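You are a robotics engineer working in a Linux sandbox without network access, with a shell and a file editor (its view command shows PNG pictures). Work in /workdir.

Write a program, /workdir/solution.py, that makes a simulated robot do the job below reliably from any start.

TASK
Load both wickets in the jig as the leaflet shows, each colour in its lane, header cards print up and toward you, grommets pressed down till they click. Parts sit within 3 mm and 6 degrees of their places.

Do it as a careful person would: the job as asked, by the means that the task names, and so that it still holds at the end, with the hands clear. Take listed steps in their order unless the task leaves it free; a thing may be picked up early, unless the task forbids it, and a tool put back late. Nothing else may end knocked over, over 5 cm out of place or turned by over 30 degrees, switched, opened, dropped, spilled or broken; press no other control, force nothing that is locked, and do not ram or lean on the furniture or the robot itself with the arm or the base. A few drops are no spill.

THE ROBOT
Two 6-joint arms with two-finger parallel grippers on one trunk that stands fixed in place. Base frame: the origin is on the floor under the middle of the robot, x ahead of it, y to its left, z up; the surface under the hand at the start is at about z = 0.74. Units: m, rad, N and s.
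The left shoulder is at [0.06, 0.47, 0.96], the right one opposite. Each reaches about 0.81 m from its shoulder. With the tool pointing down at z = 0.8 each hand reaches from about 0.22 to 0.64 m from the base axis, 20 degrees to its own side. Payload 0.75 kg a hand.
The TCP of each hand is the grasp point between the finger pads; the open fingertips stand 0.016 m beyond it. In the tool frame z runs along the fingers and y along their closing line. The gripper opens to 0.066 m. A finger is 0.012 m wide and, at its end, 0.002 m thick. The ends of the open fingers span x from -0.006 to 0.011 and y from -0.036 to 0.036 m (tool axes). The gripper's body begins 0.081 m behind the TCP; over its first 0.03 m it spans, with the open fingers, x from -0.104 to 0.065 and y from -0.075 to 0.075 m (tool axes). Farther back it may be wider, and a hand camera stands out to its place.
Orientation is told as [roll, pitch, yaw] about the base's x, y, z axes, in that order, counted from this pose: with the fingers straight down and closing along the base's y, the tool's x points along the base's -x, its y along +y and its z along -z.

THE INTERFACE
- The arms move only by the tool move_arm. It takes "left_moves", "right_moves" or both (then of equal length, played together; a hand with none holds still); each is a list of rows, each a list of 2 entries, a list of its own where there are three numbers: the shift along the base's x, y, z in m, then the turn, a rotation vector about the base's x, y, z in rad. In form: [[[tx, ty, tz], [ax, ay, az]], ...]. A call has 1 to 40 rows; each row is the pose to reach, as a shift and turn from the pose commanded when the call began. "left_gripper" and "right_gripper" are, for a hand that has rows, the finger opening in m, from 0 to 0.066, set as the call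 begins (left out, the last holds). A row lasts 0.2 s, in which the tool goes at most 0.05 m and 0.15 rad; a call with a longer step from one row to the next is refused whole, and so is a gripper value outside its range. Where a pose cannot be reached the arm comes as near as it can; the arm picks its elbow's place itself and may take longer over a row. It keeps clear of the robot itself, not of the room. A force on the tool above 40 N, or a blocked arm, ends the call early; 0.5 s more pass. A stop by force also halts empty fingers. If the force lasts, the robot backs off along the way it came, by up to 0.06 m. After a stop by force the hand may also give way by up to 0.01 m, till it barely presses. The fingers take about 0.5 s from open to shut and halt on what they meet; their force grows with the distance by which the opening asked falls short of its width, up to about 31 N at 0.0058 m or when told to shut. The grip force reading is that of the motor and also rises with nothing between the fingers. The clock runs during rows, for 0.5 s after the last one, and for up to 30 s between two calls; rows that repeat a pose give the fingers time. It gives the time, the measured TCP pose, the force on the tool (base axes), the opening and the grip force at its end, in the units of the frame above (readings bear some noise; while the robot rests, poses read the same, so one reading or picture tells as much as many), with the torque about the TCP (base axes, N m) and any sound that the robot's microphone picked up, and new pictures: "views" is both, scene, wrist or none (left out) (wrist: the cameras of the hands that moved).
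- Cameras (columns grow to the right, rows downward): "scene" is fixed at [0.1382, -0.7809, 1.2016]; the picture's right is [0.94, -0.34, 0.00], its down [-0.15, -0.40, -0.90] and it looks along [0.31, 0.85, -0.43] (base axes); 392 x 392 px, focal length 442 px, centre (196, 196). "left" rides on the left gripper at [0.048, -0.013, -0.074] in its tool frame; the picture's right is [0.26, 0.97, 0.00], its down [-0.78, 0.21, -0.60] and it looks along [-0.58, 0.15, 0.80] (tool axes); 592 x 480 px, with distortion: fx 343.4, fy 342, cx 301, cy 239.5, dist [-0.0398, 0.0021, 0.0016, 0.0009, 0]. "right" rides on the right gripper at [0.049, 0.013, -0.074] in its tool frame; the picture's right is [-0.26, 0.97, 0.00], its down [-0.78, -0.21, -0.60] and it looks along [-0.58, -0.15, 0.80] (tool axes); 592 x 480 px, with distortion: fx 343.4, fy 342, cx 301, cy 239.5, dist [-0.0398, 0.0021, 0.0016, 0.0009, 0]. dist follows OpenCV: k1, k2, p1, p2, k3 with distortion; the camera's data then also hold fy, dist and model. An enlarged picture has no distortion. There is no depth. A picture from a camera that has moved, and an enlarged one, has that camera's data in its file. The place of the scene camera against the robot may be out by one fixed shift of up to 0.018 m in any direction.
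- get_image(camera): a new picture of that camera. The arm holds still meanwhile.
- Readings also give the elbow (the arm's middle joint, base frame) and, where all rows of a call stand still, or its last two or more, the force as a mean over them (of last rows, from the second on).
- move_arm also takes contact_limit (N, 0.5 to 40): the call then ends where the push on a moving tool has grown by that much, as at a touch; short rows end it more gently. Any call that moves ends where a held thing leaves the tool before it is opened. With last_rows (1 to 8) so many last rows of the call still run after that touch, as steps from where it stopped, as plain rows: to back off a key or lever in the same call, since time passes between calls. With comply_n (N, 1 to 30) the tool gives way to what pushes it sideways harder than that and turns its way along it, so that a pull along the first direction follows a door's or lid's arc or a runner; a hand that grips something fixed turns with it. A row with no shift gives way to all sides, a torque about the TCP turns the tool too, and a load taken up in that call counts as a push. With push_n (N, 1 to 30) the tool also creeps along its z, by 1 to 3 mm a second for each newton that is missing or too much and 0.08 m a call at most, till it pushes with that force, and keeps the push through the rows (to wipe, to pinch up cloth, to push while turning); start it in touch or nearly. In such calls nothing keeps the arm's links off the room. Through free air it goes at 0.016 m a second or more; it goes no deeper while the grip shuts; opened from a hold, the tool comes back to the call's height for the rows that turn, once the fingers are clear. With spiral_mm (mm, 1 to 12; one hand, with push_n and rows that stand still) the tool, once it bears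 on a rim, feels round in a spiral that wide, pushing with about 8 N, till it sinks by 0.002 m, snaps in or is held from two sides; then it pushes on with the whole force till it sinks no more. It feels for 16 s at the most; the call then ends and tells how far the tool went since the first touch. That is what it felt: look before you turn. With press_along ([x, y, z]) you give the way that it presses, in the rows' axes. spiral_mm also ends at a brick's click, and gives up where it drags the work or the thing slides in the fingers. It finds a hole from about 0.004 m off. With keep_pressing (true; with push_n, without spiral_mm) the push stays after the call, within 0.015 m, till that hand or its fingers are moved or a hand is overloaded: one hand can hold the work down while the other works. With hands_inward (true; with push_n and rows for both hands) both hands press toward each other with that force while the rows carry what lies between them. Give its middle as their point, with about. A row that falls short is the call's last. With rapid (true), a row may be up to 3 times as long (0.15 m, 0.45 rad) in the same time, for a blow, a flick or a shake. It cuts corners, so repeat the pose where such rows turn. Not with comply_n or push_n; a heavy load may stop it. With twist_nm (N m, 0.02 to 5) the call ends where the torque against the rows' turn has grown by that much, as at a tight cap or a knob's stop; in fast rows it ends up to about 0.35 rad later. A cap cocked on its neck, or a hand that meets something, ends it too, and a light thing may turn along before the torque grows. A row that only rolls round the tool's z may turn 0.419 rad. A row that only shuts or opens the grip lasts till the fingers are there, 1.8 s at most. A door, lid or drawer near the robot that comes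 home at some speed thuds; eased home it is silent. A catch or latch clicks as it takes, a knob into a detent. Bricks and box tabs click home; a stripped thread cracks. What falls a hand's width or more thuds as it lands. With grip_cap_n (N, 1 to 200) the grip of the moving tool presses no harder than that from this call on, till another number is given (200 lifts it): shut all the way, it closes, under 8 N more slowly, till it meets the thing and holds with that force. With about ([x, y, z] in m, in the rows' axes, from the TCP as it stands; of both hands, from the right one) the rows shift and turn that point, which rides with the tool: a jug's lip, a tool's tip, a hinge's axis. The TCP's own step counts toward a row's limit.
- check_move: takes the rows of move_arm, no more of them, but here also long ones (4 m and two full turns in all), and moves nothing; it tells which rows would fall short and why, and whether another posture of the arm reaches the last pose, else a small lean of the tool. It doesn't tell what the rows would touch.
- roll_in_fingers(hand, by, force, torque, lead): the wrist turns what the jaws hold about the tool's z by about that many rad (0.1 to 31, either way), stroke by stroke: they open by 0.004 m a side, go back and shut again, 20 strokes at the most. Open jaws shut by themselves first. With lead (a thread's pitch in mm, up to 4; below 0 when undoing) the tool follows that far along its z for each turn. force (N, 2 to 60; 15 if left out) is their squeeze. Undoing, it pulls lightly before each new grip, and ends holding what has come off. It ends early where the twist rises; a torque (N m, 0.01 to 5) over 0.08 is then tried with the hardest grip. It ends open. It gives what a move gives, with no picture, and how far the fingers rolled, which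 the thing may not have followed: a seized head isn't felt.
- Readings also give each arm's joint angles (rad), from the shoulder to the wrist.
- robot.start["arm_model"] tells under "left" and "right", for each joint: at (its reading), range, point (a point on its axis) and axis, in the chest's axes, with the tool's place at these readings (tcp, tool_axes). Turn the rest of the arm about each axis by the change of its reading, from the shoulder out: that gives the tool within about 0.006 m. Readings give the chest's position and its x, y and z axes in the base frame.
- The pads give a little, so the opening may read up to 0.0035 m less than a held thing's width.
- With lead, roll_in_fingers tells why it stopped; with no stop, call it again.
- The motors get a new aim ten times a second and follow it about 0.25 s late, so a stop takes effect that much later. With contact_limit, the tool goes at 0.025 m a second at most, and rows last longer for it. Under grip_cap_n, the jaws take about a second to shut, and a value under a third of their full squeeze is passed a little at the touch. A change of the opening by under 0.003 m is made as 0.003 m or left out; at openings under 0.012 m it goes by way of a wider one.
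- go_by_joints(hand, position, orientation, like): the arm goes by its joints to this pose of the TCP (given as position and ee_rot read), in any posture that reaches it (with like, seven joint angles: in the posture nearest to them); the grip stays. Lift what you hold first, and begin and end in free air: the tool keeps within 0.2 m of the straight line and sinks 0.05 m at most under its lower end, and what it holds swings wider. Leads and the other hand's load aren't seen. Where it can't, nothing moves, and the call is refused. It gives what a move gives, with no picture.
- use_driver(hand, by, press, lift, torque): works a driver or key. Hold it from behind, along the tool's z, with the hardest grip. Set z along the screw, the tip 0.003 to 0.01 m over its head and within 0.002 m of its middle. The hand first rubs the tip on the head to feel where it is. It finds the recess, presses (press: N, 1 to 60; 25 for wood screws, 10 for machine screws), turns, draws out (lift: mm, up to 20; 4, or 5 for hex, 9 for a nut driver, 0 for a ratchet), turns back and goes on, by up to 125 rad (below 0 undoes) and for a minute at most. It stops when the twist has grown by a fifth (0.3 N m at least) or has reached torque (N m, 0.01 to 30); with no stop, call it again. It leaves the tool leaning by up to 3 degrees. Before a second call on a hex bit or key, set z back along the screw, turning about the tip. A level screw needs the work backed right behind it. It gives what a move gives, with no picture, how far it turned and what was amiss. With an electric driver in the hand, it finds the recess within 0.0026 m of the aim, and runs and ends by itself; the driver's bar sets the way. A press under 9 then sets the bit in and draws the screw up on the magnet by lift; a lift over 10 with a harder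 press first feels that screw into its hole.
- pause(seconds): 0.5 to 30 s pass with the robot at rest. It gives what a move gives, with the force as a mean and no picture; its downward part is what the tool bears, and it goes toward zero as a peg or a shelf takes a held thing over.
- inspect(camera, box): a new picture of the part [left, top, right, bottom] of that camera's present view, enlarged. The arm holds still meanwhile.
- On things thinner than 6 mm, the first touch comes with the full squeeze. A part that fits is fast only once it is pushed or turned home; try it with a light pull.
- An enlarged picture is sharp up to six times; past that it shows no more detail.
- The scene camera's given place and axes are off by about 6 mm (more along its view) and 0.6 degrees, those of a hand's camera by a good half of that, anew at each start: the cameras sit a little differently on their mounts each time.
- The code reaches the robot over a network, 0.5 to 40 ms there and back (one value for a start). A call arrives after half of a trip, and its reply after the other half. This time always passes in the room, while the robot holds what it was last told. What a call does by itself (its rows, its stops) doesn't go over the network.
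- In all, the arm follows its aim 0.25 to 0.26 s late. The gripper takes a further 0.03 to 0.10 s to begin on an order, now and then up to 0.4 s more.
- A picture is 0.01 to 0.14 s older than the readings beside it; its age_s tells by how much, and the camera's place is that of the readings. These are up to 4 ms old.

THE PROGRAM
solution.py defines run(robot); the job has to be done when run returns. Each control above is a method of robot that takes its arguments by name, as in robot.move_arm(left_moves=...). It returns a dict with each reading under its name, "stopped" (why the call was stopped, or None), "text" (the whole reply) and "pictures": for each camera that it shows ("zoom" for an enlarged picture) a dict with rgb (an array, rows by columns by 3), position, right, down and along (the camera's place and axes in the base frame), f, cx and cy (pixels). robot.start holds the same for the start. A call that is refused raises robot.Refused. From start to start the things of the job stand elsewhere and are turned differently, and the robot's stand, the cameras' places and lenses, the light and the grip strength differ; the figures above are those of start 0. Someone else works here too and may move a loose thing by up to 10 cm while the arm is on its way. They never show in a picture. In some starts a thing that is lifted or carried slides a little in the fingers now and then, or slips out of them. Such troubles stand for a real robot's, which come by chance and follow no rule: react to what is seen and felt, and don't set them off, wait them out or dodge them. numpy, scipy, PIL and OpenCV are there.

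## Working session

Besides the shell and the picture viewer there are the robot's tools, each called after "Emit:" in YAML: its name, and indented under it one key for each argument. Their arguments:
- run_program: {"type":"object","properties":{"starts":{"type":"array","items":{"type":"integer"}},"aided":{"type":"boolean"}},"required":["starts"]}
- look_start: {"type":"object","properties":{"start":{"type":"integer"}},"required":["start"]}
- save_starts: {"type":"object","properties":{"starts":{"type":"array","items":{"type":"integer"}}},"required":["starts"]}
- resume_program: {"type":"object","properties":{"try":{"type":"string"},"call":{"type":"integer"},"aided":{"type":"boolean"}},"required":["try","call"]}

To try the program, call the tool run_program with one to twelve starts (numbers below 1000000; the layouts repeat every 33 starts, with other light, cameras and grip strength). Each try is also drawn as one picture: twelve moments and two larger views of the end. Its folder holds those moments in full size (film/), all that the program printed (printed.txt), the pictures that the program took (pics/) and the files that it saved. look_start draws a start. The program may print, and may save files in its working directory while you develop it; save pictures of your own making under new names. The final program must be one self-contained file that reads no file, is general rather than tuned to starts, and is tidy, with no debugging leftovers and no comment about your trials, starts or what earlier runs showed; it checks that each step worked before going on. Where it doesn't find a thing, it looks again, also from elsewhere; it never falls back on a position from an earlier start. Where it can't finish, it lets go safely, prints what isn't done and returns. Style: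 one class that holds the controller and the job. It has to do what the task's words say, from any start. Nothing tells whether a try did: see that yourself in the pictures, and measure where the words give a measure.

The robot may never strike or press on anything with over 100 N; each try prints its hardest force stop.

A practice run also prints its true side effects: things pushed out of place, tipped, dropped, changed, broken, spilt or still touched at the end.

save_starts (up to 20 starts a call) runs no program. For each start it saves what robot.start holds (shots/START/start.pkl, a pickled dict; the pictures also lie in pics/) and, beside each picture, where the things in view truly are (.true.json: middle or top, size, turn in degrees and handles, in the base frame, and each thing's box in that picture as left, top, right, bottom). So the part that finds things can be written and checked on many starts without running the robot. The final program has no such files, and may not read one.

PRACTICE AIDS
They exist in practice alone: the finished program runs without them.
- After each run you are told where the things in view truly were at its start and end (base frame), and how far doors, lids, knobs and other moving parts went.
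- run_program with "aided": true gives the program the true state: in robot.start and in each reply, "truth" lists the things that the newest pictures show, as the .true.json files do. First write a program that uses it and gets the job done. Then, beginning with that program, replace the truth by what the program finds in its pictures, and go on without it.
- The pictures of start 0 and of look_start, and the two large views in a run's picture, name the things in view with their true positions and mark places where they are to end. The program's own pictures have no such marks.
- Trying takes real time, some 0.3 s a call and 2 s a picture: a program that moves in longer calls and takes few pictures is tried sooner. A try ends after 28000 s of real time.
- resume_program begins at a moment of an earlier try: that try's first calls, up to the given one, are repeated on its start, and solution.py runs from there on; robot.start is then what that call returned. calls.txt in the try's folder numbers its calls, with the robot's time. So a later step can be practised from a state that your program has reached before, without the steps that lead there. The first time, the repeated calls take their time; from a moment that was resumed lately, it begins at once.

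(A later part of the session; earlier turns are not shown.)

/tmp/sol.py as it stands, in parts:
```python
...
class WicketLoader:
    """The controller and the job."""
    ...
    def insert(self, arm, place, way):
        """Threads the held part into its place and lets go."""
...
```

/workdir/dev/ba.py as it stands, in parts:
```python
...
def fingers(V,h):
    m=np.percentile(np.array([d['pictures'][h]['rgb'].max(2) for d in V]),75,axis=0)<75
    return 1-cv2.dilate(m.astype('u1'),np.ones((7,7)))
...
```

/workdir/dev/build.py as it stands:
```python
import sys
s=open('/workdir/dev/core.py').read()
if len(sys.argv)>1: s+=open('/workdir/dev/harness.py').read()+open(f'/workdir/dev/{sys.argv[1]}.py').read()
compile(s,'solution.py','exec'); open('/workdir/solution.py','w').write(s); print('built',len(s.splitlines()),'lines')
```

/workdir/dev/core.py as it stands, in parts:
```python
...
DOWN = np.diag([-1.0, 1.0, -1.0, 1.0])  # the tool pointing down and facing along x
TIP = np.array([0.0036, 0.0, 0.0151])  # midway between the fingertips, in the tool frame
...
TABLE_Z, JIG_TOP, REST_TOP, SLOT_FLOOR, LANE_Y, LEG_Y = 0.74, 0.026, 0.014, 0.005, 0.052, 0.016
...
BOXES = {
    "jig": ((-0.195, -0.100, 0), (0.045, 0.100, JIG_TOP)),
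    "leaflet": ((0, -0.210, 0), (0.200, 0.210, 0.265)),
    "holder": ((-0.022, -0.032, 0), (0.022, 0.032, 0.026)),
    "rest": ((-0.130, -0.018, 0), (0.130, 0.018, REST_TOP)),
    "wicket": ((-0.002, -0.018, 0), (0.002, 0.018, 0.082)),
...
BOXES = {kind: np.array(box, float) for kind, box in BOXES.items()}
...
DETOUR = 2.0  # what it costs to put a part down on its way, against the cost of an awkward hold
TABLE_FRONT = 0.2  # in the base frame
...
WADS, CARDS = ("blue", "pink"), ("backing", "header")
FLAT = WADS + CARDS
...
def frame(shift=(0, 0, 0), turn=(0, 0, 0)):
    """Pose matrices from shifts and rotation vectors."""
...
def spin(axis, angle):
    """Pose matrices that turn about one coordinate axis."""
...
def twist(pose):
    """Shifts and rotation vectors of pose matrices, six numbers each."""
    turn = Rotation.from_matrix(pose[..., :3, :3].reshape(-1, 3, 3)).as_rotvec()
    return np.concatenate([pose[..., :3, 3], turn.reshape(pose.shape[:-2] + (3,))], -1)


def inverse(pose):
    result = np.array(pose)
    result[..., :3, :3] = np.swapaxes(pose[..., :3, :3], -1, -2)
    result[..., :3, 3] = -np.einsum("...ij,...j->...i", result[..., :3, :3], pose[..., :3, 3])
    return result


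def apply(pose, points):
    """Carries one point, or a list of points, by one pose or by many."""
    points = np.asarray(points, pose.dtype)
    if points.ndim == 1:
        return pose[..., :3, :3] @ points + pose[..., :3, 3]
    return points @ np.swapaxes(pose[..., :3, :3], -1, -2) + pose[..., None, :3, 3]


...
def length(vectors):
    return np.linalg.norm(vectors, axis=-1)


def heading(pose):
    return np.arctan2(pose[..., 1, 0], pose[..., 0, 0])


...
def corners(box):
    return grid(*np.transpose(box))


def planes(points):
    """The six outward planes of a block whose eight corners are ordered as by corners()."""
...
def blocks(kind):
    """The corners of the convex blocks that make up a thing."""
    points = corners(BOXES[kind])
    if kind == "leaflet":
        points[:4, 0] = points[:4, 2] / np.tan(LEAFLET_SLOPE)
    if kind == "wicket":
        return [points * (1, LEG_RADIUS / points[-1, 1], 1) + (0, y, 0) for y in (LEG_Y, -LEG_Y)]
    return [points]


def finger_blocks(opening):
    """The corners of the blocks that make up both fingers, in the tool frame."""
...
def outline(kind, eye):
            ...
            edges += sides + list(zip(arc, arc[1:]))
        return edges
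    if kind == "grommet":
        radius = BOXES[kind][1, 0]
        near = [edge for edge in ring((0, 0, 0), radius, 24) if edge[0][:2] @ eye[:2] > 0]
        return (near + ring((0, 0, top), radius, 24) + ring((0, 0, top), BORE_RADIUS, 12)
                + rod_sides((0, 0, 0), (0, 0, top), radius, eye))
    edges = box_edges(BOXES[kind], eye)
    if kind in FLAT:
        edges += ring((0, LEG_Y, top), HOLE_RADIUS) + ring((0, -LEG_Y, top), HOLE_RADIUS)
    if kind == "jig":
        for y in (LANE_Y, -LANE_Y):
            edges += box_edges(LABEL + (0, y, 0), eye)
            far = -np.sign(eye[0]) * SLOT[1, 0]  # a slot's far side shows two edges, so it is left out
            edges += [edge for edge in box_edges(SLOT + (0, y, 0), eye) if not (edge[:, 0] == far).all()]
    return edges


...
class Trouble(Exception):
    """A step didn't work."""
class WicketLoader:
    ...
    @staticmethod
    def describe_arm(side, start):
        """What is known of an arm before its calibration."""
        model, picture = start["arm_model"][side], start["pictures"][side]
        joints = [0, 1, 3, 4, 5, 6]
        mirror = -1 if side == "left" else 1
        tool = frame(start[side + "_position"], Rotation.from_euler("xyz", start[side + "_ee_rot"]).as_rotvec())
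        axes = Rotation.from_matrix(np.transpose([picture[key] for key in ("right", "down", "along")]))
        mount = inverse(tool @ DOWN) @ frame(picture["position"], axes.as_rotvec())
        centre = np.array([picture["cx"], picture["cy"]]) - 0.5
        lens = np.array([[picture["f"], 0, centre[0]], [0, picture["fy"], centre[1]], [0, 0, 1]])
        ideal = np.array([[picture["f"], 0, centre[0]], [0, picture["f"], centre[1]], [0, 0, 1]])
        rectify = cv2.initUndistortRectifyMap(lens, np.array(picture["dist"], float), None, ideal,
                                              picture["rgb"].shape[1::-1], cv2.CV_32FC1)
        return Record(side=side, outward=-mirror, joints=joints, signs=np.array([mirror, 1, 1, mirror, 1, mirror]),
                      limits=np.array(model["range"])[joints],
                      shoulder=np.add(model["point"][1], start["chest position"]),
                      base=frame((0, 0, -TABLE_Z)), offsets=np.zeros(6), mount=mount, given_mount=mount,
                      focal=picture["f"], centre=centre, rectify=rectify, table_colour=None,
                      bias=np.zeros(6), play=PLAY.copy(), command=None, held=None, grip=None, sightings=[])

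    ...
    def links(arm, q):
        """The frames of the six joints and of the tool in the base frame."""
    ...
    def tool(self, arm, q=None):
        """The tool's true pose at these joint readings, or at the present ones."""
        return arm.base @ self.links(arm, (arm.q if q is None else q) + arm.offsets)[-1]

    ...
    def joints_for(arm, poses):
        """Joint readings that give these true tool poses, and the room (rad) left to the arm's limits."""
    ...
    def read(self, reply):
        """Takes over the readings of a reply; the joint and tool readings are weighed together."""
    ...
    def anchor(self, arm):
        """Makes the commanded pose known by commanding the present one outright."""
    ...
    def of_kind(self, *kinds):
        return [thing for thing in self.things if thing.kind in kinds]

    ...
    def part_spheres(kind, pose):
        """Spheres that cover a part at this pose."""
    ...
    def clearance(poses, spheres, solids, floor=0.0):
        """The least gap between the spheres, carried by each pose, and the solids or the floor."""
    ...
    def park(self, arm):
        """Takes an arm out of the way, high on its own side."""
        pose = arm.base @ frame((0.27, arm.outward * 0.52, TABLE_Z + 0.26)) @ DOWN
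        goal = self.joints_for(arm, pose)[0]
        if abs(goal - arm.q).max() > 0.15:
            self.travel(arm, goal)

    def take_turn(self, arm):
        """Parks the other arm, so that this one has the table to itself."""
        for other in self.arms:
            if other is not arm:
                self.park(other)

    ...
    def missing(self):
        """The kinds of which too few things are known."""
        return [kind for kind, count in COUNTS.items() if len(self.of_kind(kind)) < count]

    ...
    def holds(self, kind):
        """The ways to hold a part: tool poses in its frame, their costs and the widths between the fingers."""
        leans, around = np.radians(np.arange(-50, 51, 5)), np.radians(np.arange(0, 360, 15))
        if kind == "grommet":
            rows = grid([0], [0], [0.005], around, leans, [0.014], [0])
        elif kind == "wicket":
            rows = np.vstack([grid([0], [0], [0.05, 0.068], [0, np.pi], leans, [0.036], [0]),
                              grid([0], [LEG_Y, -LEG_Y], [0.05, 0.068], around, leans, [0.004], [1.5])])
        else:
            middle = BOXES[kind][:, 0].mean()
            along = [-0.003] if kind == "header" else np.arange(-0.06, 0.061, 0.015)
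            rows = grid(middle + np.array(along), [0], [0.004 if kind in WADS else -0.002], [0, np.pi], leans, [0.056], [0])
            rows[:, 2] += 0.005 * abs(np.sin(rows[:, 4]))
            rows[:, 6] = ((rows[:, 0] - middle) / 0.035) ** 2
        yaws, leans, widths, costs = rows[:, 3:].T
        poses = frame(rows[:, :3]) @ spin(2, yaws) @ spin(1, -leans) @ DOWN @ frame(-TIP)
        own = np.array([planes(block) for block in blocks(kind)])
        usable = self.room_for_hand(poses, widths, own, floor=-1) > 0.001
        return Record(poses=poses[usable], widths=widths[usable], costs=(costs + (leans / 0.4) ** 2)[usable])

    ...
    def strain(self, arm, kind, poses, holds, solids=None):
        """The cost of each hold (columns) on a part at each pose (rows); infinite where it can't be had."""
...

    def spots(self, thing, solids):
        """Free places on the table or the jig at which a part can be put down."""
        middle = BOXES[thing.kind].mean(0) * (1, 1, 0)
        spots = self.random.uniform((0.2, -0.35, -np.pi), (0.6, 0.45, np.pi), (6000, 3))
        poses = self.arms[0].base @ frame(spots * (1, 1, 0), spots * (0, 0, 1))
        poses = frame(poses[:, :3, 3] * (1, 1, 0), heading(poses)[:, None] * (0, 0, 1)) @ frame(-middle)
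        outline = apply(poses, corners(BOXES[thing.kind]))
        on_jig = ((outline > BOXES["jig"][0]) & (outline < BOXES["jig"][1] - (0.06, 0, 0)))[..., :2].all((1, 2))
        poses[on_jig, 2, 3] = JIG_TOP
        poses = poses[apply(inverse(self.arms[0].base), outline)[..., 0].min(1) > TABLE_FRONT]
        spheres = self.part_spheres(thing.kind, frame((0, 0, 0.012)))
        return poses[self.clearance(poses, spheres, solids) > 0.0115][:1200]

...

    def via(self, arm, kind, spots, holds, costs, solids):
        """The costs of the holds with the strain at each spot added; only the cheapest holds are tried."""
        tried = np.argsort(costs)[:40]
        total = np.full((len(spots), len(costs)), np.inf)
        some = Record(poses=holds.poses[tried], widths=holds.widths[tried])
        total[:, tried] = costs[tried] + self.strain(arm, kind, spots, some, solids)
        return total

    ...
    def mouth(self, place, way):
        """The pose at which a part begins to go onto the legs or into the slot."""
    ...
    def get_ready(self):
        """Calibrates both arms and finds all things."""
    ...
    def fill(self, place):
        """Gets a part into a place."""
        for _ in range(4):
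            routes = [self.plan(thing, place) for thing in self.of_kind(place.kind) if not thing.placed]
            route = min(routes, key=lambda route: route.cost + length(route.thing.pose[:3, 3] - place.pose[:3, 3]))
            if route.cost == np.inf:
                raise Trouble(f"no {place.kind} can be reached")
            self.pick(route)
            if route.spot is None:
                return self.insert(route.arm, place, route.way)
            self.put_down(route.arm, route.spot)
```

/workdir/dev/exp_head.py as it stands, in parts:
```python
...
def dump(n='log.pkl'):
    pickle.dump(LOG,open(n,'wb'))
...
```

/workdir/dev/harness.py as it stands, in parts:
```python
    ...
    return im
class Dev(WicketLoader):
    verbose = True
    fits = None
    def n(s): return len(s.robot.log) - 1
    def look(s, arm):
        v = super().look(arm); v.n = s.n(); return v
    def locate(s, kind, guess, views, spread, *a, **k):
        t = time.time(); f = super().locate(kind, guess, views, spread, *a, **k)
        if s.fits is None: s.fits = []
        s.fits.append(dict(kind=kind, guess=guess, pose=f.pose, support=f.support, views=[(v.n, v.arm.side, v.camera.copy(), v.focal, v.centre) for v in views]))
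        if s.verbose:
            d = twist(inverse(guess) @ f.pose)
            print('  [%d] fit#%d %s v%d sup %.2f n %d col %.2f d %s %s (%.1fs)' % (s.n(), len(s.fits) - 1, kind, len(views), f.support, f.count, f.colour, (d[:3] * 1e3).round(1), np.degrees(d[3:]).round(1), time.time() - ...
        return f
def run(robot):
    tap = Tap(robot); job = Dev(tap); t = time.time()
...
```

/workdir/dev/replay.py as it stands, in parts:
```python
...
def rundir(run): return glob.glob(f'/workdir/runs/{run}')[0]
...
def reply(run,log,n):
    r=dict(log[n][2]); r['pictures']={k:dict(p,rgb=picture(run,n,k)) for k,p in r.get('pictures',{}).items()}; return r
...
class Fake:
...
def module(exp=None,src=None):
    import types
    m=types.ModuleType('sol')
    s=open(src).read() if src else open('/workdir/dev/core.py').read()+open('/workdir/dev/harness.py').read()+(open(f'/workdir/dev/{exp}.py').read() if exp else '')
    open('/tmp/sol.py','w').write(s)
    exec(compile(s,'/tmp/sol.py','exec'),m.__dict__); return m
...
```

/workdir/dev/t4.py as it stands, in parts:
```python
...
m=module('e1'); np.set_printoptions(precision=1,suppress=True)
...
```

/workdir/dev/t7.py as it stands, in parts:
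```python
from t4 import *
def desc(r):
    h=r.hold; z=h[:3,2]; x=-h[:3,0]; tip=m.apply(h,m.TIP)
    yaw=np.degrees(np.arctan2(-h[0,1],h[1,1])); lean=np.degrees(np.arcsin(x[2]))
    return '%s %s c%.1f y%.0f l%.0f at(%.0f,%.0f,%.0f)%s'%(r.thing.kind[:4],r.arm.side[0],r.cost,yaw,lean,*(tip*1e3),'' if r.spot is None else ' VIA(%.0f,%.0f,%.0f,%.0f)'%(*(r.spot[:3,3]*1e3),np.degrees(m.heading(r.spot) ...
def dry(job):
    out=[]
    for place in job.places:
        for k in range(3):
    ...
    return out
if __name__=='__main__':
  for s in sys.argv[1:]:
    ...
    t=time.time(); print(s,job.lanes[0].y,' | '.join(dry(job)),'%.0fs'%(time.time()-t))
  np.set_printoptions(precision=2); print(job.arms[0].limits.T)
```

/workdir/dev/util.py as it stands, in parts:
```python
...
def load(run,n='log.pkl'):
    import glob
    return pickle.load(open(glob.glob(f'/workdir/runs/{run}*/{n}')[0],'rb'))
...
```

```bash
cd /workdir && python - <<'E'
s=open('dev/core.py').read()
a=s.index('    def spots(self'); b=s.index('    def via(self')
s=s[:a]+'''    def spots(self, kind, solids):
        """Free places on the table or the jig at which a part can be put down, and the costs of their crampedness."""
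        base, middle = self.arms[0].base, BOXES[kind].mean(0) * (1, 1, 0)
        spots = self.random.uniform((0.2, -0.3, -np.pi), (0.55, 0.4, np.pi), (12000, 3))
        poses = frame(apply(base, spots * (1, 1, 0)) * (1, 1, 0), spots * (0, 0, 1)) @ frame(-middle)
        outlines = apply(poses, corners(BOXES[kind]))
        on_jig = ((outlines > BOXES["jig"][0]) & (outlines < BOXES["jig"][1]))[..., :2].all((1, 2))
        poses[on_jig, 2, 3] = JIG_TOP
        spheres = self.part_spheres(kind, np.eye(4))
        gaps = self.clearance(poses, spheres, solids, floor=-1)
        if on_jig.any():
            gaps[on_jig] = self.clearance(poses[on_jig], spheres, solids[1:], floor=-1)
        free = np.flatnonzero((gaps > 0.008) & (apply(inverse(base), outlines)[..., 0].min(1) > TABLE_FRONT))[:1500]
        return poses[free], 0.01 / gaps[free]

    def plan(self, thing, place, later=None):
        """The cheapest way to take a part to its place, straight or by a spot where it is put down first.

        With later, the solids that will be there when the part is due, it is only put down for now.
        """
        kind, holds, now = thing.kind, self.holds(thing.kind), self.solids(without=[thing])
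        then = now if later is None else np.concatenate([now, later])
        ways, routes, picks, sets = self.ways(kind), [], {}, {}
        for arm in self.arms:
            ends = self.strain(arm, kind, place.pose @ ways, holds, then) + np.where(holds.facing, 0, np.inf)
            picks[arm.side] = holds.costs + self.strain(arm, kind, thing.pose[None], holds, now)[0]
            sets[arm.side] = holds.costs + ends.min(0)
            costs = picks[arm.side] + ends + (0 if later is None else np.inf)
            way, hold = np.unravel_index(costs.argmin(), costs.shape)
            routes.append(Record(cost=costs.min(), arm=arm, hold=hold, way=ways[way], spot=None))
        if kind != "wicket" and min(route.cost for route in routes) > DETOUR + 1:
            spots, cramped = self.spots(kind, then)
            for giver, taker in product(self.arms if len(spots) else [], repeat=2):
                chosen = np.arange(len(spots))
                for obstacles in (None, then):
                    first, second = (self.via(arm, kind, spots[chosen], holds, costs[arm.side], obstacles)
                                     for arm, costs in ((giver, picks), (taker, sets)))
                    costs = first.min(1) + second.min(1) + cramped[chosen] + length(spots[chosen, :3, 3] - thing.pose[:3, 3])
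                    best = np.argsort(costs)[:80]
                    chosen = chosen[best]
                routes.append(Record(cost=costs[best[0]] + DETOUR, arm=giver, hold=first[best[0]].argmin(), spot=spots[chosen[0]]))
        route = min(routes, key=lambda route: route.cost)
        route.thing, route.width, route.hold = thing, holds.widths[route.hold], holds.poses[route.hold]
        return route

    def choose(self, place):
        """The route of the loose part that suits a place: parts go to places in the same order from right to left."""
        things = sorted((thing for thing in self.of_kind(place.kind) if not thing.placed), key=lambda thing: thing.pose[1, 3])
        rank = sum(other.kind == place.kind and not other.thing and other.pose[1, 3] < place.pose[1, 3] for other in self.places)
        routes = [self.plan(thing, place) for thing in things]
        handicaps = [length(thing.pose[:3, 3] - place.pose[:3, 3]) if place.kind in WADS else 10 * abs(n - rank)
                     for n, thing in enumerate(things)]
        if min((route.cost for route in routes), default=np.inf) == np.inf:
            raise Trouble(f"no {place.kind} can be reached")
        return routes[np.argmin([route.cost + handicap for route, handicap in zip(routes, handicaps)])]

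    def far_grommets(self):
        """Routes that bring near the grommets which the loaded jig would put out of easy reach."""
        stacks = [Record(kind=place.kind, pose=place.pose) for place in self.places if place.kind != "grommet"]
        later = np.array([planes(apply(thing.pose, block)) for thing in stacks for block in blocks(thing.kind)])
        holds = self.holds("grommet")
        for thing, place in zip(*(sorted(group, key=lambda item: item.pose[1, 3])
                                  for group in (self.of_kind("grommet"), self.places[-4:]))):
            now = self.solids(without=[thing])
            costs = [min((holds.costs + self.strain(arm, "grommet", thing.pose[None], holds, solids)).min() for arm in self.arms)
                     for solids in (now, np.concatenate([now, later]))]
            if costs[1] > costs[0] + 1:
                yield self.plan(thing, place, later)

'''+s[b:]
s=s.replace("widths=widths[usable], costs=(costs + (leans / 0.4) ** 2)[usable])","widths=widths[usable], costs=(costs + (leans / 0.4) ** 2)[usable],\n                      facing=((yaws == 0) | (kind not in FLAT))[usable])")
s=s.replace("tool poses in its frame, their costs and the widths between the fingers.","tool poses in its frame, widths, costs and whether the camera faces the holes.")
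s=s.replace('''        if kind == "wicket":
            beside = frame(0.008 * ahead + (0, 0, 0.008)) @ mouth
        else:
            height = max(mouth[2, 3] - 0.012 - BOXES[kind][1, 2], place.pose[2, 3] + (0.024 if kind == "grommet" else 0.012))
            beside = frame((0, 0, height - mouth[2, 3]) - (BOXES[kind][1, 0] + 0.014) * ahead) @ mouth
''','''        if kind in FLAT:
            height = max(mouth[2, 3] - 0.014 - BOXES[kind][1, 2], place.pose[2, 3] + 0.012)
            beside = frame((0, 0, height - mouth[2, 3]) - 0.032 * ahead) @ mouth
        else:
            beside = frame(0.014 * ahead + (0, 0, 0.008)) @ mouth
''')
s=s.replace('''            routes = [self.plan(thing, place) for thing in self.of_kind(place.kind) if not thing.placed]
            route = min(routes, key=lambda route: route.cost + length(route.thing.pose[:3, 3] - place.pose[:3, 3]))
            if route.cost == np.inf:
                raise Trouble(f"no {place.kind} can be reached")
''','''            route = self.choose(place)
''')
open('dev/core.py','w').write(s)
s=open('dev/t7.py').read()
a=s.index("def desc"); b=s.index("if __name__")
s=s[:a]+'''desc=m.desc
def dry(job):
    out=[]
    for r in job.far_grommets():
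        out.append('EARLY '+desc(r))
        if r.cost<np.inf: r.thing.pose=r.spot
    for place in job.places:
        try:
          for k in range(3):
            r=job.choose(place)
            if r.cost>1.5: out.append(desc(r))
            if r.spot is None: break
            r.thing.pose=r.spot
          r.thing.pose=place.pose; r.thing.placed=True; place.thing=r.thing
        except m.Trouble as e: out.append('!!'+str(e))
    return out
'''+s[b:]
s=s.replace("  np.set_printoptions(precision=2); print(job.arms[0].limits.T)\n","")
open('dev/t7.py','w').write(s)
s=open('dev/harness.py').read()
s=s.replace("class Dev(","""def desc(r):
    h=r.hold; x=-h[:3,0]; tip=apply(h,TIP)
    yaw=np.degrees(np.arctan2(-h[0,1],h[1,1])); lean=np.degrees(np.arcsin(x[2]))
    return '%s %s c%.1f y%.0f l%.0f at(%.0f,%.0f,%.0f)%s'%(r.thing.kind[:4],r.arm.side[0],r.cost,yaw,lean,*(tip*1e3),'' if r.spot is None else ' VIA(%.0f,%.0f,%.0f,%.0f)'%(*(r.spot[:3,3]*1e3),np.degrees(heading(r.spot))))
def six(T):
    d=twist(T); return '(%.1f %.1f %.1f|%.1f %.1f %.1f)'%(*(d[:3]*1e3),*np.degrees(d[3:]))
class Dev(""")
s=s.replace("""            d = twist(inverse(guess) @ f.pose)
            print('  [%d] fit#%d %s v%d sup %.2f n %d col %.2f d %s %s (%.1fs)' % (s.n(), len(s.fits) - 1, kind, len(views), f.support, f.count, f.colour, (d[:3] * 1e3).round(1), np.degrees(d[3:]).round(1), time.time() - t))
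        return f
""","""            print('  [%d] #%d %s %s s%.2f n%d c%.1f %s' % (s.n(), len(s.fits) - 1, sys._getframe(1).f_code.co_name[:9], kind[:4], f.support, f.count, f.colour, six(inverse(guess) @ f.pose)))
        return f
    def pick(s, r):
        print('[%d] PICK' % s.n(), desc(r)); return super().pick(r)
    def settle(s, arm, pose, tol, *a):
        n = s.n()
        try: return super().settle(arm, pose, tol, *a)
        finally:
            if s.verbose and (tol < 0.0006 or s.n() - n > 4): print('  [%d] settle %.1f x%d' % (s.n(), tol * 1e3, s.n() - n), six(inverse(pose) @ s.tool(arm)))
    def glide(s, arm, pose, *a, free=True, **k):
        super().glide(arm, pose, *a, free=free, **k)
        if s.verbose and not free and sys._getframe(1).f_code.co_name != 'let_go': print('  [%d] glide' % s.n(), sys._getframe(1).f_code.co_name, six(frame(s.tool(arm)[:3, 3] - pose[:3, 3])).split('|')[0])
    def set_fingers(s, arm, o, *a):
        super().set_fingers(arm, o, *a)
        if s.verbose and o == 0: print('  [%d] shut %.1f mm %.0f N' % (s.n(), arm.opening * 1e3, s.reply[arm.side + '_grip_force']))
""")
s=s.replace("            return r\n        return g","            if r.get('sound') or r.get('sounds'): print('  [%d] SOUND' % (len(s.log) - 1), r.get('sound') or r.get('sounds'))\n            return r\n        return g")
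open('dev/harness.py','w').write(s)
E
cat > dev/e2.py <<'E'
def experiment(job):
    job.verbose=False
    job.get_ready()
    print('missing',job.missing())
    job.verbose=True
    for place in job.places[:4]:
        job.fill(place)
    for arm in job.arms: job.park(arm)
E
python dev/t7.py 4 16 32 3 2 9; python dev/build.py e2
```

```text
4 0.052 wick l c2.5 y-45 l20 at(0,16,68) | head l c3.2 y-0 l35 at(-8,0,1) | grom l c1.9 y-15 l25 at(0,0,5) 5s
16 0.052 EARLY grom r c8.1 y30 l40 at(0,0,5) VIA(-287,44,0,94) | wick r c2.5 y60 l20 at(0,-16,50) | grom l c2.3 y-30 l30 at(0,0,5) 6s
32 0.052 EARLY grom l c4.8 y-30 l25 at(0,0,5) VIA(-145,-161,0,6) | wick r c4.9 y60 l40 at(0,-16,68) | back r c4.2 y180 l-0 at(-77,0,-2) VIA(-249,-193,0,-73) | pink r c3.3 y-0 l-0 at(-77,0,4) VIA(-188,-239,0,-48) | pink r c3.5 y180 l-0 at(-77,0,4) VIA(-291,-239,0,-87) | head r c3.8 y-0 l-0 at(-8,0,-2) VIA(-251,-205,0,-4) | grom r c3.3 y15 l-0 at(0,0,5) VIA(-212,-217,0,52) 13s
3 0.052 wick l c3.0 y-60 l25 at(0,16,68) | back r c6.2 y-0 l-0 at(-77,0,-2) VIA(-246,-398,0,-91) | back l c1.9 y-0 l20 at(-92,0,-0) | pink r c3.1 y-0 l-0 at(-77,0,4) VIA(-100,-190,0,2) | head r c3.8 y-0 l-0 at(-8,0,-2) VIA(-170,-200,0,-5) | grom l c2.1 y-75 l25 at(0,0,5) 8s
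2 0.052 wick l c2.0 y180 l-25 at(0,0,50) | blue l c1.7 y-0 l20 at(-92,0,6) | head r c3.7 y-0 l35 at(-8,0,1) | grom r c2.5 y30 l30 at(0,0,5) 9s
9 0.052 wick l c2.5 y180 l-30 at(0,0,50) | head l c2.4 y-0 l30 at(-8,0,1) | grom l c2.3 y-30 l30 at(0,0,5) | grom l c2.1 y-75 l25 at(0,0,5) 3s
built 1244 lines
```

Emit:
run_program:
  starts: [16]
  aided: true

```text
start 16: the program ran to its end; ended at 329 s after 170 calls; force stops 0; side effects: wk back0 is still touched; picture: runs/015_start16/film.png
truly, at the start (base frame, m): wire wicket middle [0.484, 0.156, 0.786], turned -61.0 degrees; backing card middle [0.524, 0.347, 0.756], turned -92.0 degrees; blue bag wad middle [0.371, 0.202, 0.747], turned -12.0 degrees; blue bag wad middle [0.549, 0.459, 0.747], turned 102.0 degrees; header card middle [0.676, 0.342, 0.756], turned -92.0 degrees; wire wicket middle [0.634, -0.117, 0.786], turned -115.0 degrees; backing card middle [0.386, -0.351, 0.756], turned -88.0 degrees; pink bag wad middle [0.35, -0.169, 0.747], turned -99.0 degrees; pink bag wad middle [0.399, -0.268, 0.747], turned -92.0 degrees; header card middle [0.538, -0.346, 0.756], turned -88.0 degrees; rubber grommet middle [0.626, -0.022, 0.746], turned 160.0 degrees; rubber grommet middle [0.645, 0.118, 0.746], turned -171.0 degrees; rubber grommet middle [0.6, -0.295, 0.746], turned -13.0 degrees; rubber grommet middle [0.431, -0.435, 0.746], turned -143.0 degrees; wire holder middle [0.484, 0.156, 0.753], turned -61.0 degrees; card rest middle [0.433, -0.349, 0.747], turned -88.0 degrees
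truly, at the end (base frame, m): wire wicket middle [0.53, 0.052, 0.786], turned -91.0 degrees; backing card middle [0.453, 0.05, 0.836], turned -90.0 degrees; blue bag wad middle [0.371, 0.202, 0.747], turned -12.0 degrees; blue bag wad middle [0.549, 0.459, 0.747], turned 102.0 degrees; header card middle [0.676, 0.342, 0.756], turned -92.0 degrees; backing card middle [0.386, -0.351, 0.756], turned -88.0 degrees; pink bag wad middle [0.35, -0.169, 0.747], turned -99.0 degrees; pink bag wad middle [0.399, -0.268, 0.747], turned -92.0 degrees; header card middle [0.538, -0.346, 0.756], turned -88.0 degrees; rubber grommet middle [0.626, -0.022, 0.746], turned 160.0 degrees; rubber grommet middle [0.645, 0.118, 0.746], turned -171.0 degrees; rubber grommet middle [0.431, -0.435, 0.746], turned -143.0 degrees; wire holder middle [0.484, 0.156, 0.753], turned -61.0 degrees; wire holder middle [0.631, -0.118, 0.753], turned -115.0 degrees; card rest middle [0.571, 0.346, 0.747], turned -92.0 degrees; leaflet middle [0.801, 0.006, 0.873], turned -86.0 degrees
-0.0 0.2 -0.1)
  [100] glide insert (-0.1 0.7 -1.4
  [101] #74 check_gri wick s0.95 n116 c1.0 (0.5 -0.2 -0.3|-0.2 -0.4 -0.1)
  [102] glide lower (0.6 0.6 4.3
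  [106] #75 measure_w wick s0.92 n118 c1.0 (-0.1 0.3 -0.0|0.0 0.1 -0.4)
[106] PICK wick r c2.5 y60 l20 at(0,-16,50)
  [112] #76 measure wick s0.95 n116 c1.0 (-0.3 0.2 -0.3|0.2 -0.1 0.4)
  [113] #77 measure wick s0.95 n116 c1.0 (0.1 0.1 -0.2|0.1 -0.1 0.1)
  [116] glide pick (0.6 1.2 2.0
  [117] shut 2.6 mm 27 N
  [119] #78 check_gri wick s0.90 n97 c1.0 (0.3 -0.5 -1.5|-0.4 0.3 -0.2)
  [124] #79 check_gri wick s0.91 n97 c1.0 (0.8 1.1 0.3|0.7 -0.5 0.4)
  [124] #80 aim jig s0.97 n146 c0.8 (-0.1 -0.6 0.0|-0.0 -0.0 0.1)
  [136] settle 0.4 x12 (0.2 -0.3 -1.1|0.1 0.2 0.3)
  [137] glide insert (1.0 1.4 2.4
  [138] #81 check_gri wick s0.93 n69 c1.0 (-0.1 0.1 -0.0|-0.0 0.1 0.3)
  [139] glide lower (1.1 1.1 2.3
  [143] #82 measure_w wick s0.96 n112 c1.0 (0.3 -0.2 -0.5|0.2 0.1 -0.4)
[143] PICK back l c0.6 y-0 l-0 at(-77,0,-2)
  [147] #83 measure back s0.97 n200 c1.0 (-0.0 -0.4 0.7|0.0 0.1 0.1)
  [148] #84 measure back s0.98 n200 c1.0 (-0.3 0.1 -0.1|0.0 0.0 0.0)
  [150] glide pick (-0.3 0.4 -0.3
  [151] shut 55.4 mm 10 N
  [153] #85 check_gri back s0.99 n212 c0.7 (-0.2 0.3 0.1|0.7 0.2 -0.1)
  [157] #86 check_gri back s0.98 n209 c1.0 (-0.0 -0.0 -2.6|-0.3 -0.1 0.0)
  [157] #87 measure_w wick s0.91 n134 c1.0 (-0.0 0.1 0.1|0.1 0.0 0.2)
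  [170] settle 0.4 x12 (-0.7 -2.2 -2.8|0.4 -0.4 -0.0)
Traceback (most recent call last):
  File "solution.py", line 1231, in run
    try: experiment(job)
         ~~~~~~~~~~^^^^^
  File "solution.py", line 1243, in experiment
    job.fill(place)
    ~~~~~~~~^^^^^^^
  File "solution.py", line 1166, in fill
    return self.insert(route.arm, place, route.way)
           ~~~~~~~~~~~^^^^^^^^^^^^^^^^^^^^^^^^^^^^^
  File "solution.py", line 1109, in insert
    self.bring(arm, raised(mouth, 0.004), 0.0004)
    ~~~~~~~~~~^^^^^^^^^^^^^^^^^^^^^^^^^^^^^^^^^^^
  File "solution.py", line 1042, in bring
    self.settle(arm, pose @ inverse(arm.grip), tolerance, arm.grip[:3, 3])
    ~~~~~~~~~~~^^^^^^^^^^^^^^^^^^^^^^^^^^^^^^^^^^^^^^^^^^^^^^^^^^^^^^^^^^^
  File "solution.py", line 1220, in settle
    try: return super().settle(arm, pose, tol, *a)
                ~~~~~~~~~~~~~~^^^^^^^^^^^^^^^^^^^^
  File "solution.py", line 393, in settle
    raise Trouble(f"the {arm.side} arm stays {miss * 1000:.1f} mm off its aim")
<run_path>.Trouble: the left arm stays 1.6 mm off its aim

calls 171 real 169 s robot 329 s
```

```bash
cd /workdir/dev && cp ../solution.py /workdir/runs/015_start16/sol.py && cat > t8.py <<'E'
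import sys,io,contextlib; sys.path.insert(0,'/workdir/dev')
from replay import *
run=sys.argv[1]; m=module(src=rundir(run)+'/sol.py'); rec=[]
of=m.WicketLoader.follow
def follow(s,arm,wp,*a,**k):
    q0=arm.q.copy(); c0=arm.command.copy(); b=arm.bias.copy(); p=arm.play.copy()
    of(s,arm,wp,*a,**k); rec.append(dict(n=s.n(),side=arm.side,q0=q0,c0=c0,wp=np.array(wp),q=arm.q.copy(),bias=b,play=p,who=sys._getframe(1).f_code.co_name,F=s.reply[arm.side+'_wrist_force'],T=s.reply[arm.side+'_ft_torque'],t=s.reply['time_s']))
m.WicketLoader.follow=follow
with contextlib.redirect_stdout(io.StringIO()):
    try: job=m.run(Fake(run))
    except End: pass
pickle.dump(rec,open(f'/tmp/rec_{run}.pkl','wb'))
E
python t8.py 015_start16; cat > t9.py <<'E'
import pickle,sys,numpy as np
rec=pickle.load(open(f'/tmp/rec_{sys.argv[1]}.pkl','rb'))
f=lambda v:' '.join('%5.1f'%(x*1e3) for x in v)
for r in rec:
    if int(sys.argv[2])<=r['n']<=int(sys.argv[3]):
        if r['who']=='glide':
            goal=r['wp'][-1]-r['bias']; print(r['n'],'want',f(goal-r['q0']),'| got',f(r['q']-r['q0']),'| lead',f(r['wp'][-2]-r['q']))
        else: print(r['n'],r['who'][:4],' '*35,'| got',f(r['q']-r['q0']),'| lead',f(r['wp'][-1]-r['q']))
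E
python t9.py 015_start16 154 170;  python t9.py 015_start16 124 139
```

```text
154 trav                                     | got -599.6 133.3 -514.5  -5.2 342.0 -623.8 | lead   2.0  -9.0  -2.4  -0.6  -0.8  -6.9
155 want   3.5  60.8  49.8  -0.7 -92.5  -2.5 | got   2.6  48.3  55.5  -0.4 -91.8  -4.6 | lead   0.7  -2.8  -7.8  -0.3  -2.3  -4.1
156 want   0.9  12.6  -5.7  -0.3  -0.7   2.1 | got  -0.1  14.6 -11.9  -0.6   1.9   1.5 | lead   1.6  -8.4  -8.9  -1.5  -4.8   0.7
157 look                                     | got   0.2   0.0   0.5  -0.4  -4.4   1.2 | lead  -0.1 -18.3  -5.4   0.8   2.0  -2.7
158 want   0.1 -31.7 -29.4   0.1  61.1  -0.4 | got   0.6 -26.6 -15.8   0.1  53.4   0.6 | lead  -0.5 -33.1 -23.0   0.3   8.0  -2.6
159 want  41.0 109.2 -226.6   2.9 116.9  36.1 | got  42.7  96.1 -232.6   1.8 126.9  37.8 | lead  -0.1   0.2 -12.5   3.3  -2.8  -1.1
160 want  -1.6  13.1   6.0   1.2 -10.1  -1.7 | got  -2.9  12.1  12.6   2.9 -19.5  -2.9 | lead  -1.6  -2.8 -11.7   1.4   2.8  -4.1
161 want   1.3   1.0  -6.5  -1.7   9.5   1.3 | got   0.7   6.0 -15.8  -3.1  12.1   1.7 | lead   1.9  -8.0  -9.7  -0.6   4.2  -0.2
162 want   0.6  -5.0   9.2   1.4  -2.6  -0.4 | got   1.6  -0.3  17.3   0.4  -8.3  -0.9 | lead   0.8 -28.9 -12.1   3.9   6.1  -3.9
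163 want  -0.9  -4.7  -8.1   1.1   5.7   0.4 | got  -0.2  -0.3  -7.2   0.9   9.4  -0.1 | lead  -2.6 -32.8 -18.7   4.0   5.8   0.5
164 want  -0.8  -4.4  -0.8   0.2  -3.7   0.5 | got  -1.7  -0.5 -14.5   2.7   1.0   1.6 | lead  -1.6 -36.3  -4.9  -0.7  -2.5  -0.6
165 want   0.9  -3.9  13.7  -2.6  -4.7  -1.1 | got   0.0  -1.1  18.7  -0.3  -8.4  -6.6 | lead   1.4 -38.8  -8.0  -2.5   1.6   1.5
166 want   0.9  -2.9  -5.0  -2.2   3.7   5.6 | got   0.4  -0.0 -11.5  -3.6  10.4   9.6 | lead   1.7 -41.4  -7.5  -0.8  -0.9   0.5
167 want   0.5  -2.9   6.6   1.4  -6.8  -4.0 | got   0.0  -1.9   9.4   2.1 -10.7  -3.2 | lead   2.1 -42.1  -4.4   3.0  -0.3  -3.5
168 want   0.4  -1.0  -2.8  -0.7   3.9  -0.8 | got   2.3  -3.2  -0.1  -2.4  -0.3  -0.6 | lead   0.2 -39.8 -13.5   0.5   7.6  -3.6
169 want  -1.8   2.2  -2.8   1.7   4.3  -0.2 | got  -0.4   0.2  -1.6   2.3  10.0   0.6 | lead  -3.1 -13.4 -14.4   3.4   1.5  -2.3
170 want  -1.4   2.0  -1.2  -0.6  -5.7  -0.8 | got  -3.3   0.4  -7.6  -0.1  -7.6  -3.6 | lead  -1.1 -12.0  -7.9  -0.7  -0.0  -0.7
124 look                                     | got   0.0   0.1   0.0  -0.0  -0.1  -0.0 | lead   0.8 -18.1 -13.1   1.1   2.8  -1.8
125 want  -6.1 -43.1  86.7  -4.1 -26.4 -12.1 | got  -2.6 -34.4  86.6  -6.5 -27.5 -12.6 | lead  -4.4 -36.9  -5.1   0.7  -1.3  -3.8
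126 want  -3.5  -8.7   0.2   2.4   1.2   0.5 | got  -5.9  -6.3   0.5   6.6   0.2  -0.8 | lead  -1.6 -38.4 -10.9   2.3   6.1   3.4
127 want   2.4  -2.3  -0.3  -4.2   1.0   1.3 | got   1.2  -0.5  -2.3  -7.0   4.8   0.2 | lead   2.3 -40.0 -14.1  -0.4   2.3   4.4
128 want   1.2  -1.8   2.0   2.8  -3.8   1.1 | got   0.9  -1.1   0.3   5.4   0.5  -0.7 | lead   2.5 -40.5  -2.9   1.1  -6.0   6.0
129 want   0.3  -0.7   1.6  -2.5  -4.3   1.8 | got  -0.2  -1.0  -0.0  -3.1  -1.9   1.4 | lead   3.0 -40.1  -1.4  -1.7  -8.0   6.3
130 want   0.5   0.3   1.6   0.6  -2.4   0.4 | got  -0.0   0.5  -1.8   0.8   4.9  -0.1 | lead   3.4 -19.0   1.9   1.6 -15.0   6.7
131 want   0.5  -0.2   3.5  -0.3  -7.3   0.5 | got   2.4  -1.7   6.5   0.5 -15.6  -2.6 | lead   1.5 -38.7  -1.5  -2.8  -6.0   9.8
132 want  -1.9   1.5  -3.1  -0.8   8.3   3.1 | got  -2.3   0.3  -6.3  -2.0  10.5   8.4 | lead  -1.0 -17.4 -10.0  -1.4  -4.8   4.2
133 want   0.4   1.2   3.2   1.3  -2.2  -5.3 | got   0.2  -0.3   3.2   1.0  -7.2  -9.2 | lead   2.0 -16.0  -0.2   2.2  -3.5   3.5
134 want   0.2   1.5   0.0   0.2   5.1   4.0 | got  -0.0   0.0   3.9  -2.7   5.3   9.4 | lead   0.6 -14.6  -9.1   5.2  -0.3   1.2
135 want   0.2   1.5  -3.8   2.9  -0.3  -5.5 | got  -0.1   0.4  -0.3   7.1  -1.8 -11.1 | lead   0.8 -13.7 -13.9   0.6  -2.7   3.8
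136 want   0.3   1.1  -3.5  -4.2   1.5   5.6 | got   0.2  -0.5  -4.5  -7.3   5.9  12.0 | lead   2.0 -12.2 -12.5   0.5  -3.3   0.4
137 want   0.2  20.8  13.2   6.8 -35.4 -12.6 | got   1.5  18.2  11.8   5.5 -40.6  -8.2 | lead  -0.7  -9.7   0.4   5.1  -1.6  -7.0
138 look                                     | got   0.2  -0.4   1.8   0.1  -1.8  -0.1 | lead  -0.9 -21.6  -7.2   3.2   2.2  -5.1
139 want   0.2  18.8   8.5   1.3 -20.1  -0.5 | got   0.0  15.1  10.1   4.1 -27.9  -4.0 | lead   0.7  -8.6  -2.6   1.0   1.0   2.7
```

```bash
cd /workdir && cat > dev/e3.py <<'E'
def experiment(job):
    arm=job.arms[0]; job.anchor(arm)
    f=lambda v:' '.join('%5.1f'%(x*1e3) for x in v)
    def go(c):
        pose=job.links(arm,c)[-1]; like=np.array(job.reply['left_joint angles']); like[arm.joints]=c*arm.signs
        t=job.reply['time_s']
        job.read(job.robot.go_by_joints(hand='left',position=pose[:3,3].tolist(),orientation=Rotation.from_matrix((pose@DOWN)[:3,:3]).as_euler('xyz').tolist(),like=like.tolist())); arm.command=c
        return job.reply['time_s']-t
    q=job.joints_for(arm,frame((0.45,0.05,0.14))@DOWN)[0]; print(q)
    job.follow(arm,[q]); c=q.copy()
    for k,d in enumerate([0,25,1,1,1,1,0,-50,-1,-1,-1,-1,0,25,25,2,-25,-25,-2,50]):
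        q0=arm.q; c=c+d*1e-3*np.array([.3,1,.6,.4,.4,.4]); dt=go(c)
        print('%3d got'%d,f(arm.q-q0),'| lead',f(c-arm.q),'dt %.1f'%dt)
        if k==2: print(job.reply['text'][:200],[k for k in job.reply if not k.startswith(('left','right'))])
E
python dev/build.py e3
```

```text
built 1250 lines
```

Emit:
run_program:
  starts: [16]
  aided: true

```text
start 16: the program ran to its end; ended at 17 s after 22 calls; force stops 0; side effects: none; picture: runs/016_start16/film.png
truly, at the start (base frame, m): wire wicket middle [0.484, 0.156, 0.786], turned -61.0 degrees; backing card middle [0.524, 0.347, 0.756], turned -92.0 degrees; blue bag wad middle [0.371, 0.202, 0.747], turned -12.0 degrees; blue bag wad middle [0.549, 0.459, 0.747], turned 102.0 degrees; header card middle [0.676, 0.342, 0.756], turned -92.0 degrees; wire wicket middle [0.634, -0.117, 0.786], turned -115.0 degrees; backing card middle [0.386, -0.351, 0.756], turned -88.0 degrees; pink bag wad middle [0.35, -0.169, 0.747], turned -99.0 degrees; pink bag wad middle [0.399, -0.268, 0.747], turned -92.0 degrees; header card middle [0.538, -0.346, 0.756], turned -88.0 degrees; rubber grommet middle [0.626, -0.022, 0.746], turned 160.0 degrees; rubber grommet middle [0.645, 0.118, 0.746], turned -171.0 degrees; rubber grommet middle [0.6, -0.295, 0.746], turned -13.0 degrees; rubber grommet middle [0.431, -0.435, 0.746], turned -143.0 degrees; wire holder middle [0.484, 0.156, 0.753], turned -61.0 degrees; card rest middle [0.433, -0.349, 0.747], turned -88.0 degrees
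truly, at the end (base frame, m): wire wicket middle [0.484, 0.156, 0.786], turned -61.0 degrees; backing card middle [0.524, 0.347, 0.756], turned -92.0 degrees; blue bag wad middle [0.371, 0.202, 0.747], turned -12.0 degrees; blue bag wad middle [0.549, 0.459, 0.747], turned 102.0 degrees; header card middle [0.676, 0.342, 0.756], turned -92.0 degrees; wire wicket middle [0.634, -0.117, 0.786], turned -115.0 degrees; backing card middle [0.386, -0.351, 0.756], turned -88.0 degrees; pink bag wad middle [0.35, -0.169, 0.747], turned -99.0 degrees; pink bag wad middle [0.399, -0.268, 0.747], turned -92.0 degrees; header card middle [0.538, -0.346, 0.756], turned -88.0 degrees; rubber grommet middle [0.626, -0.022, 0.746], turned 160.0 degrees; rubber grommet middle [0.645, 0.118, 0.746], turned -171.0 degrees; rubber grommet middle [0.6, -0.295, 0.746], turned -13.0 degrees; rubber grommet middle [0.431, -0.435, 0.746], turned -143.0 degrees; wire holder middle [0.484, 0.156, 0.753], turned -61.0 degrees; wire holder middle [0.634, -0.117, 0.753], turned -115.0 degrees
[-0.8225  0.9121  0.7145  0.      1.515  -0.8225]
  0 got  -0.0   3.9  -5.0   0.4  -1.6   2.0 | lead   3.0 -15.3   2.3   0.5  -6.9   5.2 dt 0.7
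 25 got  10.8  11.4  27.6   6.2  -4.1  17.5 | lead  -0.3  -1.7 -10.2   4.3   7.3  -2.3 dt 0.8
  1 got  -0.0   3.4   5.3   1.6   0.5   0.1 | lead   0.0  -4.1 -15.0   3.1   7.2  -2.0 dt 0.7
time_s: 4.5
left_position: [0.4473, 0.0615, 0.854]
left_ee_rot: [0.052, 0.039, -0.004]
left_wrist_force: [-4.3, 6.0, 1.2]
left_ft_torque: [-0.15, -0.04, 0.02]
left_gripper_width: 0.066
left_grip_force ['stopped', 'text', 'time_s', 'chest position', 'chest axes', 'truth', 'pictures']
  1 got  -0.1   0.6   5.4   1.3  -3.2  -0.1 | lead   0.4  -3.7 -19.7   2.2  10.8  -1.5 dt 0.7
  1 got   0.2   8.3 -10.9   0.6  13.6  -0.2 | lead   0.5 -11.0  -8.2   2.0  -2.4  -0.9 dt 0.7
  1 got  -0.2   0.5  -1.5   0.7   0.1  -0.2 | lead   0.9 -10.5  -6.2   1.8  -2.1  -0.3 dt 0.8
  0 got   0.0   0.0   0.0   0.0   0.0   0.0 | lead   0.9 -10.5  -6.2   1.8  -2.1  -0.3 dt 0.7
-50 got -12.2 -11.1 -35.8 -15.4 -12.3 -19.2 | lead  -1.8 -49.4  -0.4  -2.9  -9.8  -1.1 dt 0.8
 -1 got  -0.7  -9.5   3.1   0.1  -6.6  -0.4 | lead  -1.4 -40.9  -4.1  -3.3  -3.6  -1.1 dt 0.7
 -1 got   0.1  -3.5   1.6  -1.5  -4.1   0.1 | lead  -1.8 -38.4  -6.2  -2.2   0.1  -1.6 dt 0.7
 -1 got  -0.2  -0.3  -0.1  -0.1   0.2  -0.1 | lead  -1.9 -39.1  -6.8  -2.5  -0.5  -1.9 dt 0.7
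 -1 got  -0.1  -0.3  -0.4  -0.2   1.6   1.0 | lead  -2.1 -39.9  -6.9  -2.7  -2.5  -3.3 dt 0.8
  0 got  -0.1  -0.5   0.2   0.3   0.2  -0.1 | lead  -2.0 -39.4  -7.2  -3.1  -2.7  -3.2 dt 0.7
 25 got   1.8  -0.4  15.2   7.1   1.5  -0.3 | lead   3.7 -14.0  -7.4  -0.2   5.8   7.1 dt 0.7
 25 got  10.3  15.8  18.3   6.5  11.1  17.3 | lead   0.9  -4.8 -10.6   3.3   4.7  -0.2 dt 0.8
  2 got   0.3   4.1   0.1   0.8   1.9   0.2 | lead   1.2  -6.9  -9.5   3.3   3.6   0.3 dt 0.7
-25 got  -2.3   0.6 -12.4  -5.6  -5.6  -0.1 | lead  -4.1 -32.5 -12.1  -1.1  -0.7  -9.5 dt 0.8
-25 got -11.1 -18.4 -14.7  -7.2 -11.2 -19.6 | lead  -0.4 -39.1 -12.4  -3.9   0.5   0.1 dt 0.7
 -2 got  -0.1  -1.6  -1.7   0.3   0.2   1.0 | lead  -1.0 -39.5 -11.9  -5.0  -0.5  -1.7 dt 0.7
 50 got  13.5  17.4  21.4  13.4  21.4  18.3 | lead   0.5  -6.9  -3.3   1.6  -1.9   0.1 dt 0.8
calls 23 real 4 s robot 17 s
```

```bash
cd /workdir && cat > dev/e3.py <<'E'
def experiment(job):
    rng=np.random.default_rng(1); job.extra=[]
    for arm in job.arms: job.anchor(arm)
    for arm in job.arms:
        job.take_turn(arm); n=0
        while n<10:
            pose=frame((rng.uniform(.28,.52),arm.outward*rng.uniform(-.05,.4),0.15))@spin(2,rng.uniform(-.8,.8))@spin(1,-rng.uniform(-.1,.6))@DOWN
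            q,room=job.joints_for(arm,pose)
            if room<0.06: continue
            n+=1; job.follow(arm,[q])
            for way0 in (1,-1):
                way=way0*np.append(rng.choice([-1,1]),[1,*rng.choice([-1,1],4)]) if way0==1 else -way
                c=q+way*np.array([8,35,22,15,15,15])*1e-3
                for k in range(4):
                    c=c+way*1e-3*1.5; back=c-np.array([0,way[1]*0.005,0,0,0,0]); q0=arm.q
                    job.follow(arm,[c,back,c,back,c,back,c,c] if n%3 else [c]*8)
                    job.extra.append(dict(side=arm.side,n=n,k=k,way=way,c=c,q=arm.q,q0=q0,dither=bool(n%3),F=job.reply[arm.side+'_wrist_force'],T=job.reply[arm.side+'_ft_torque']))
E
python dev/build.py e3
```

```text
built 1253 lines
```

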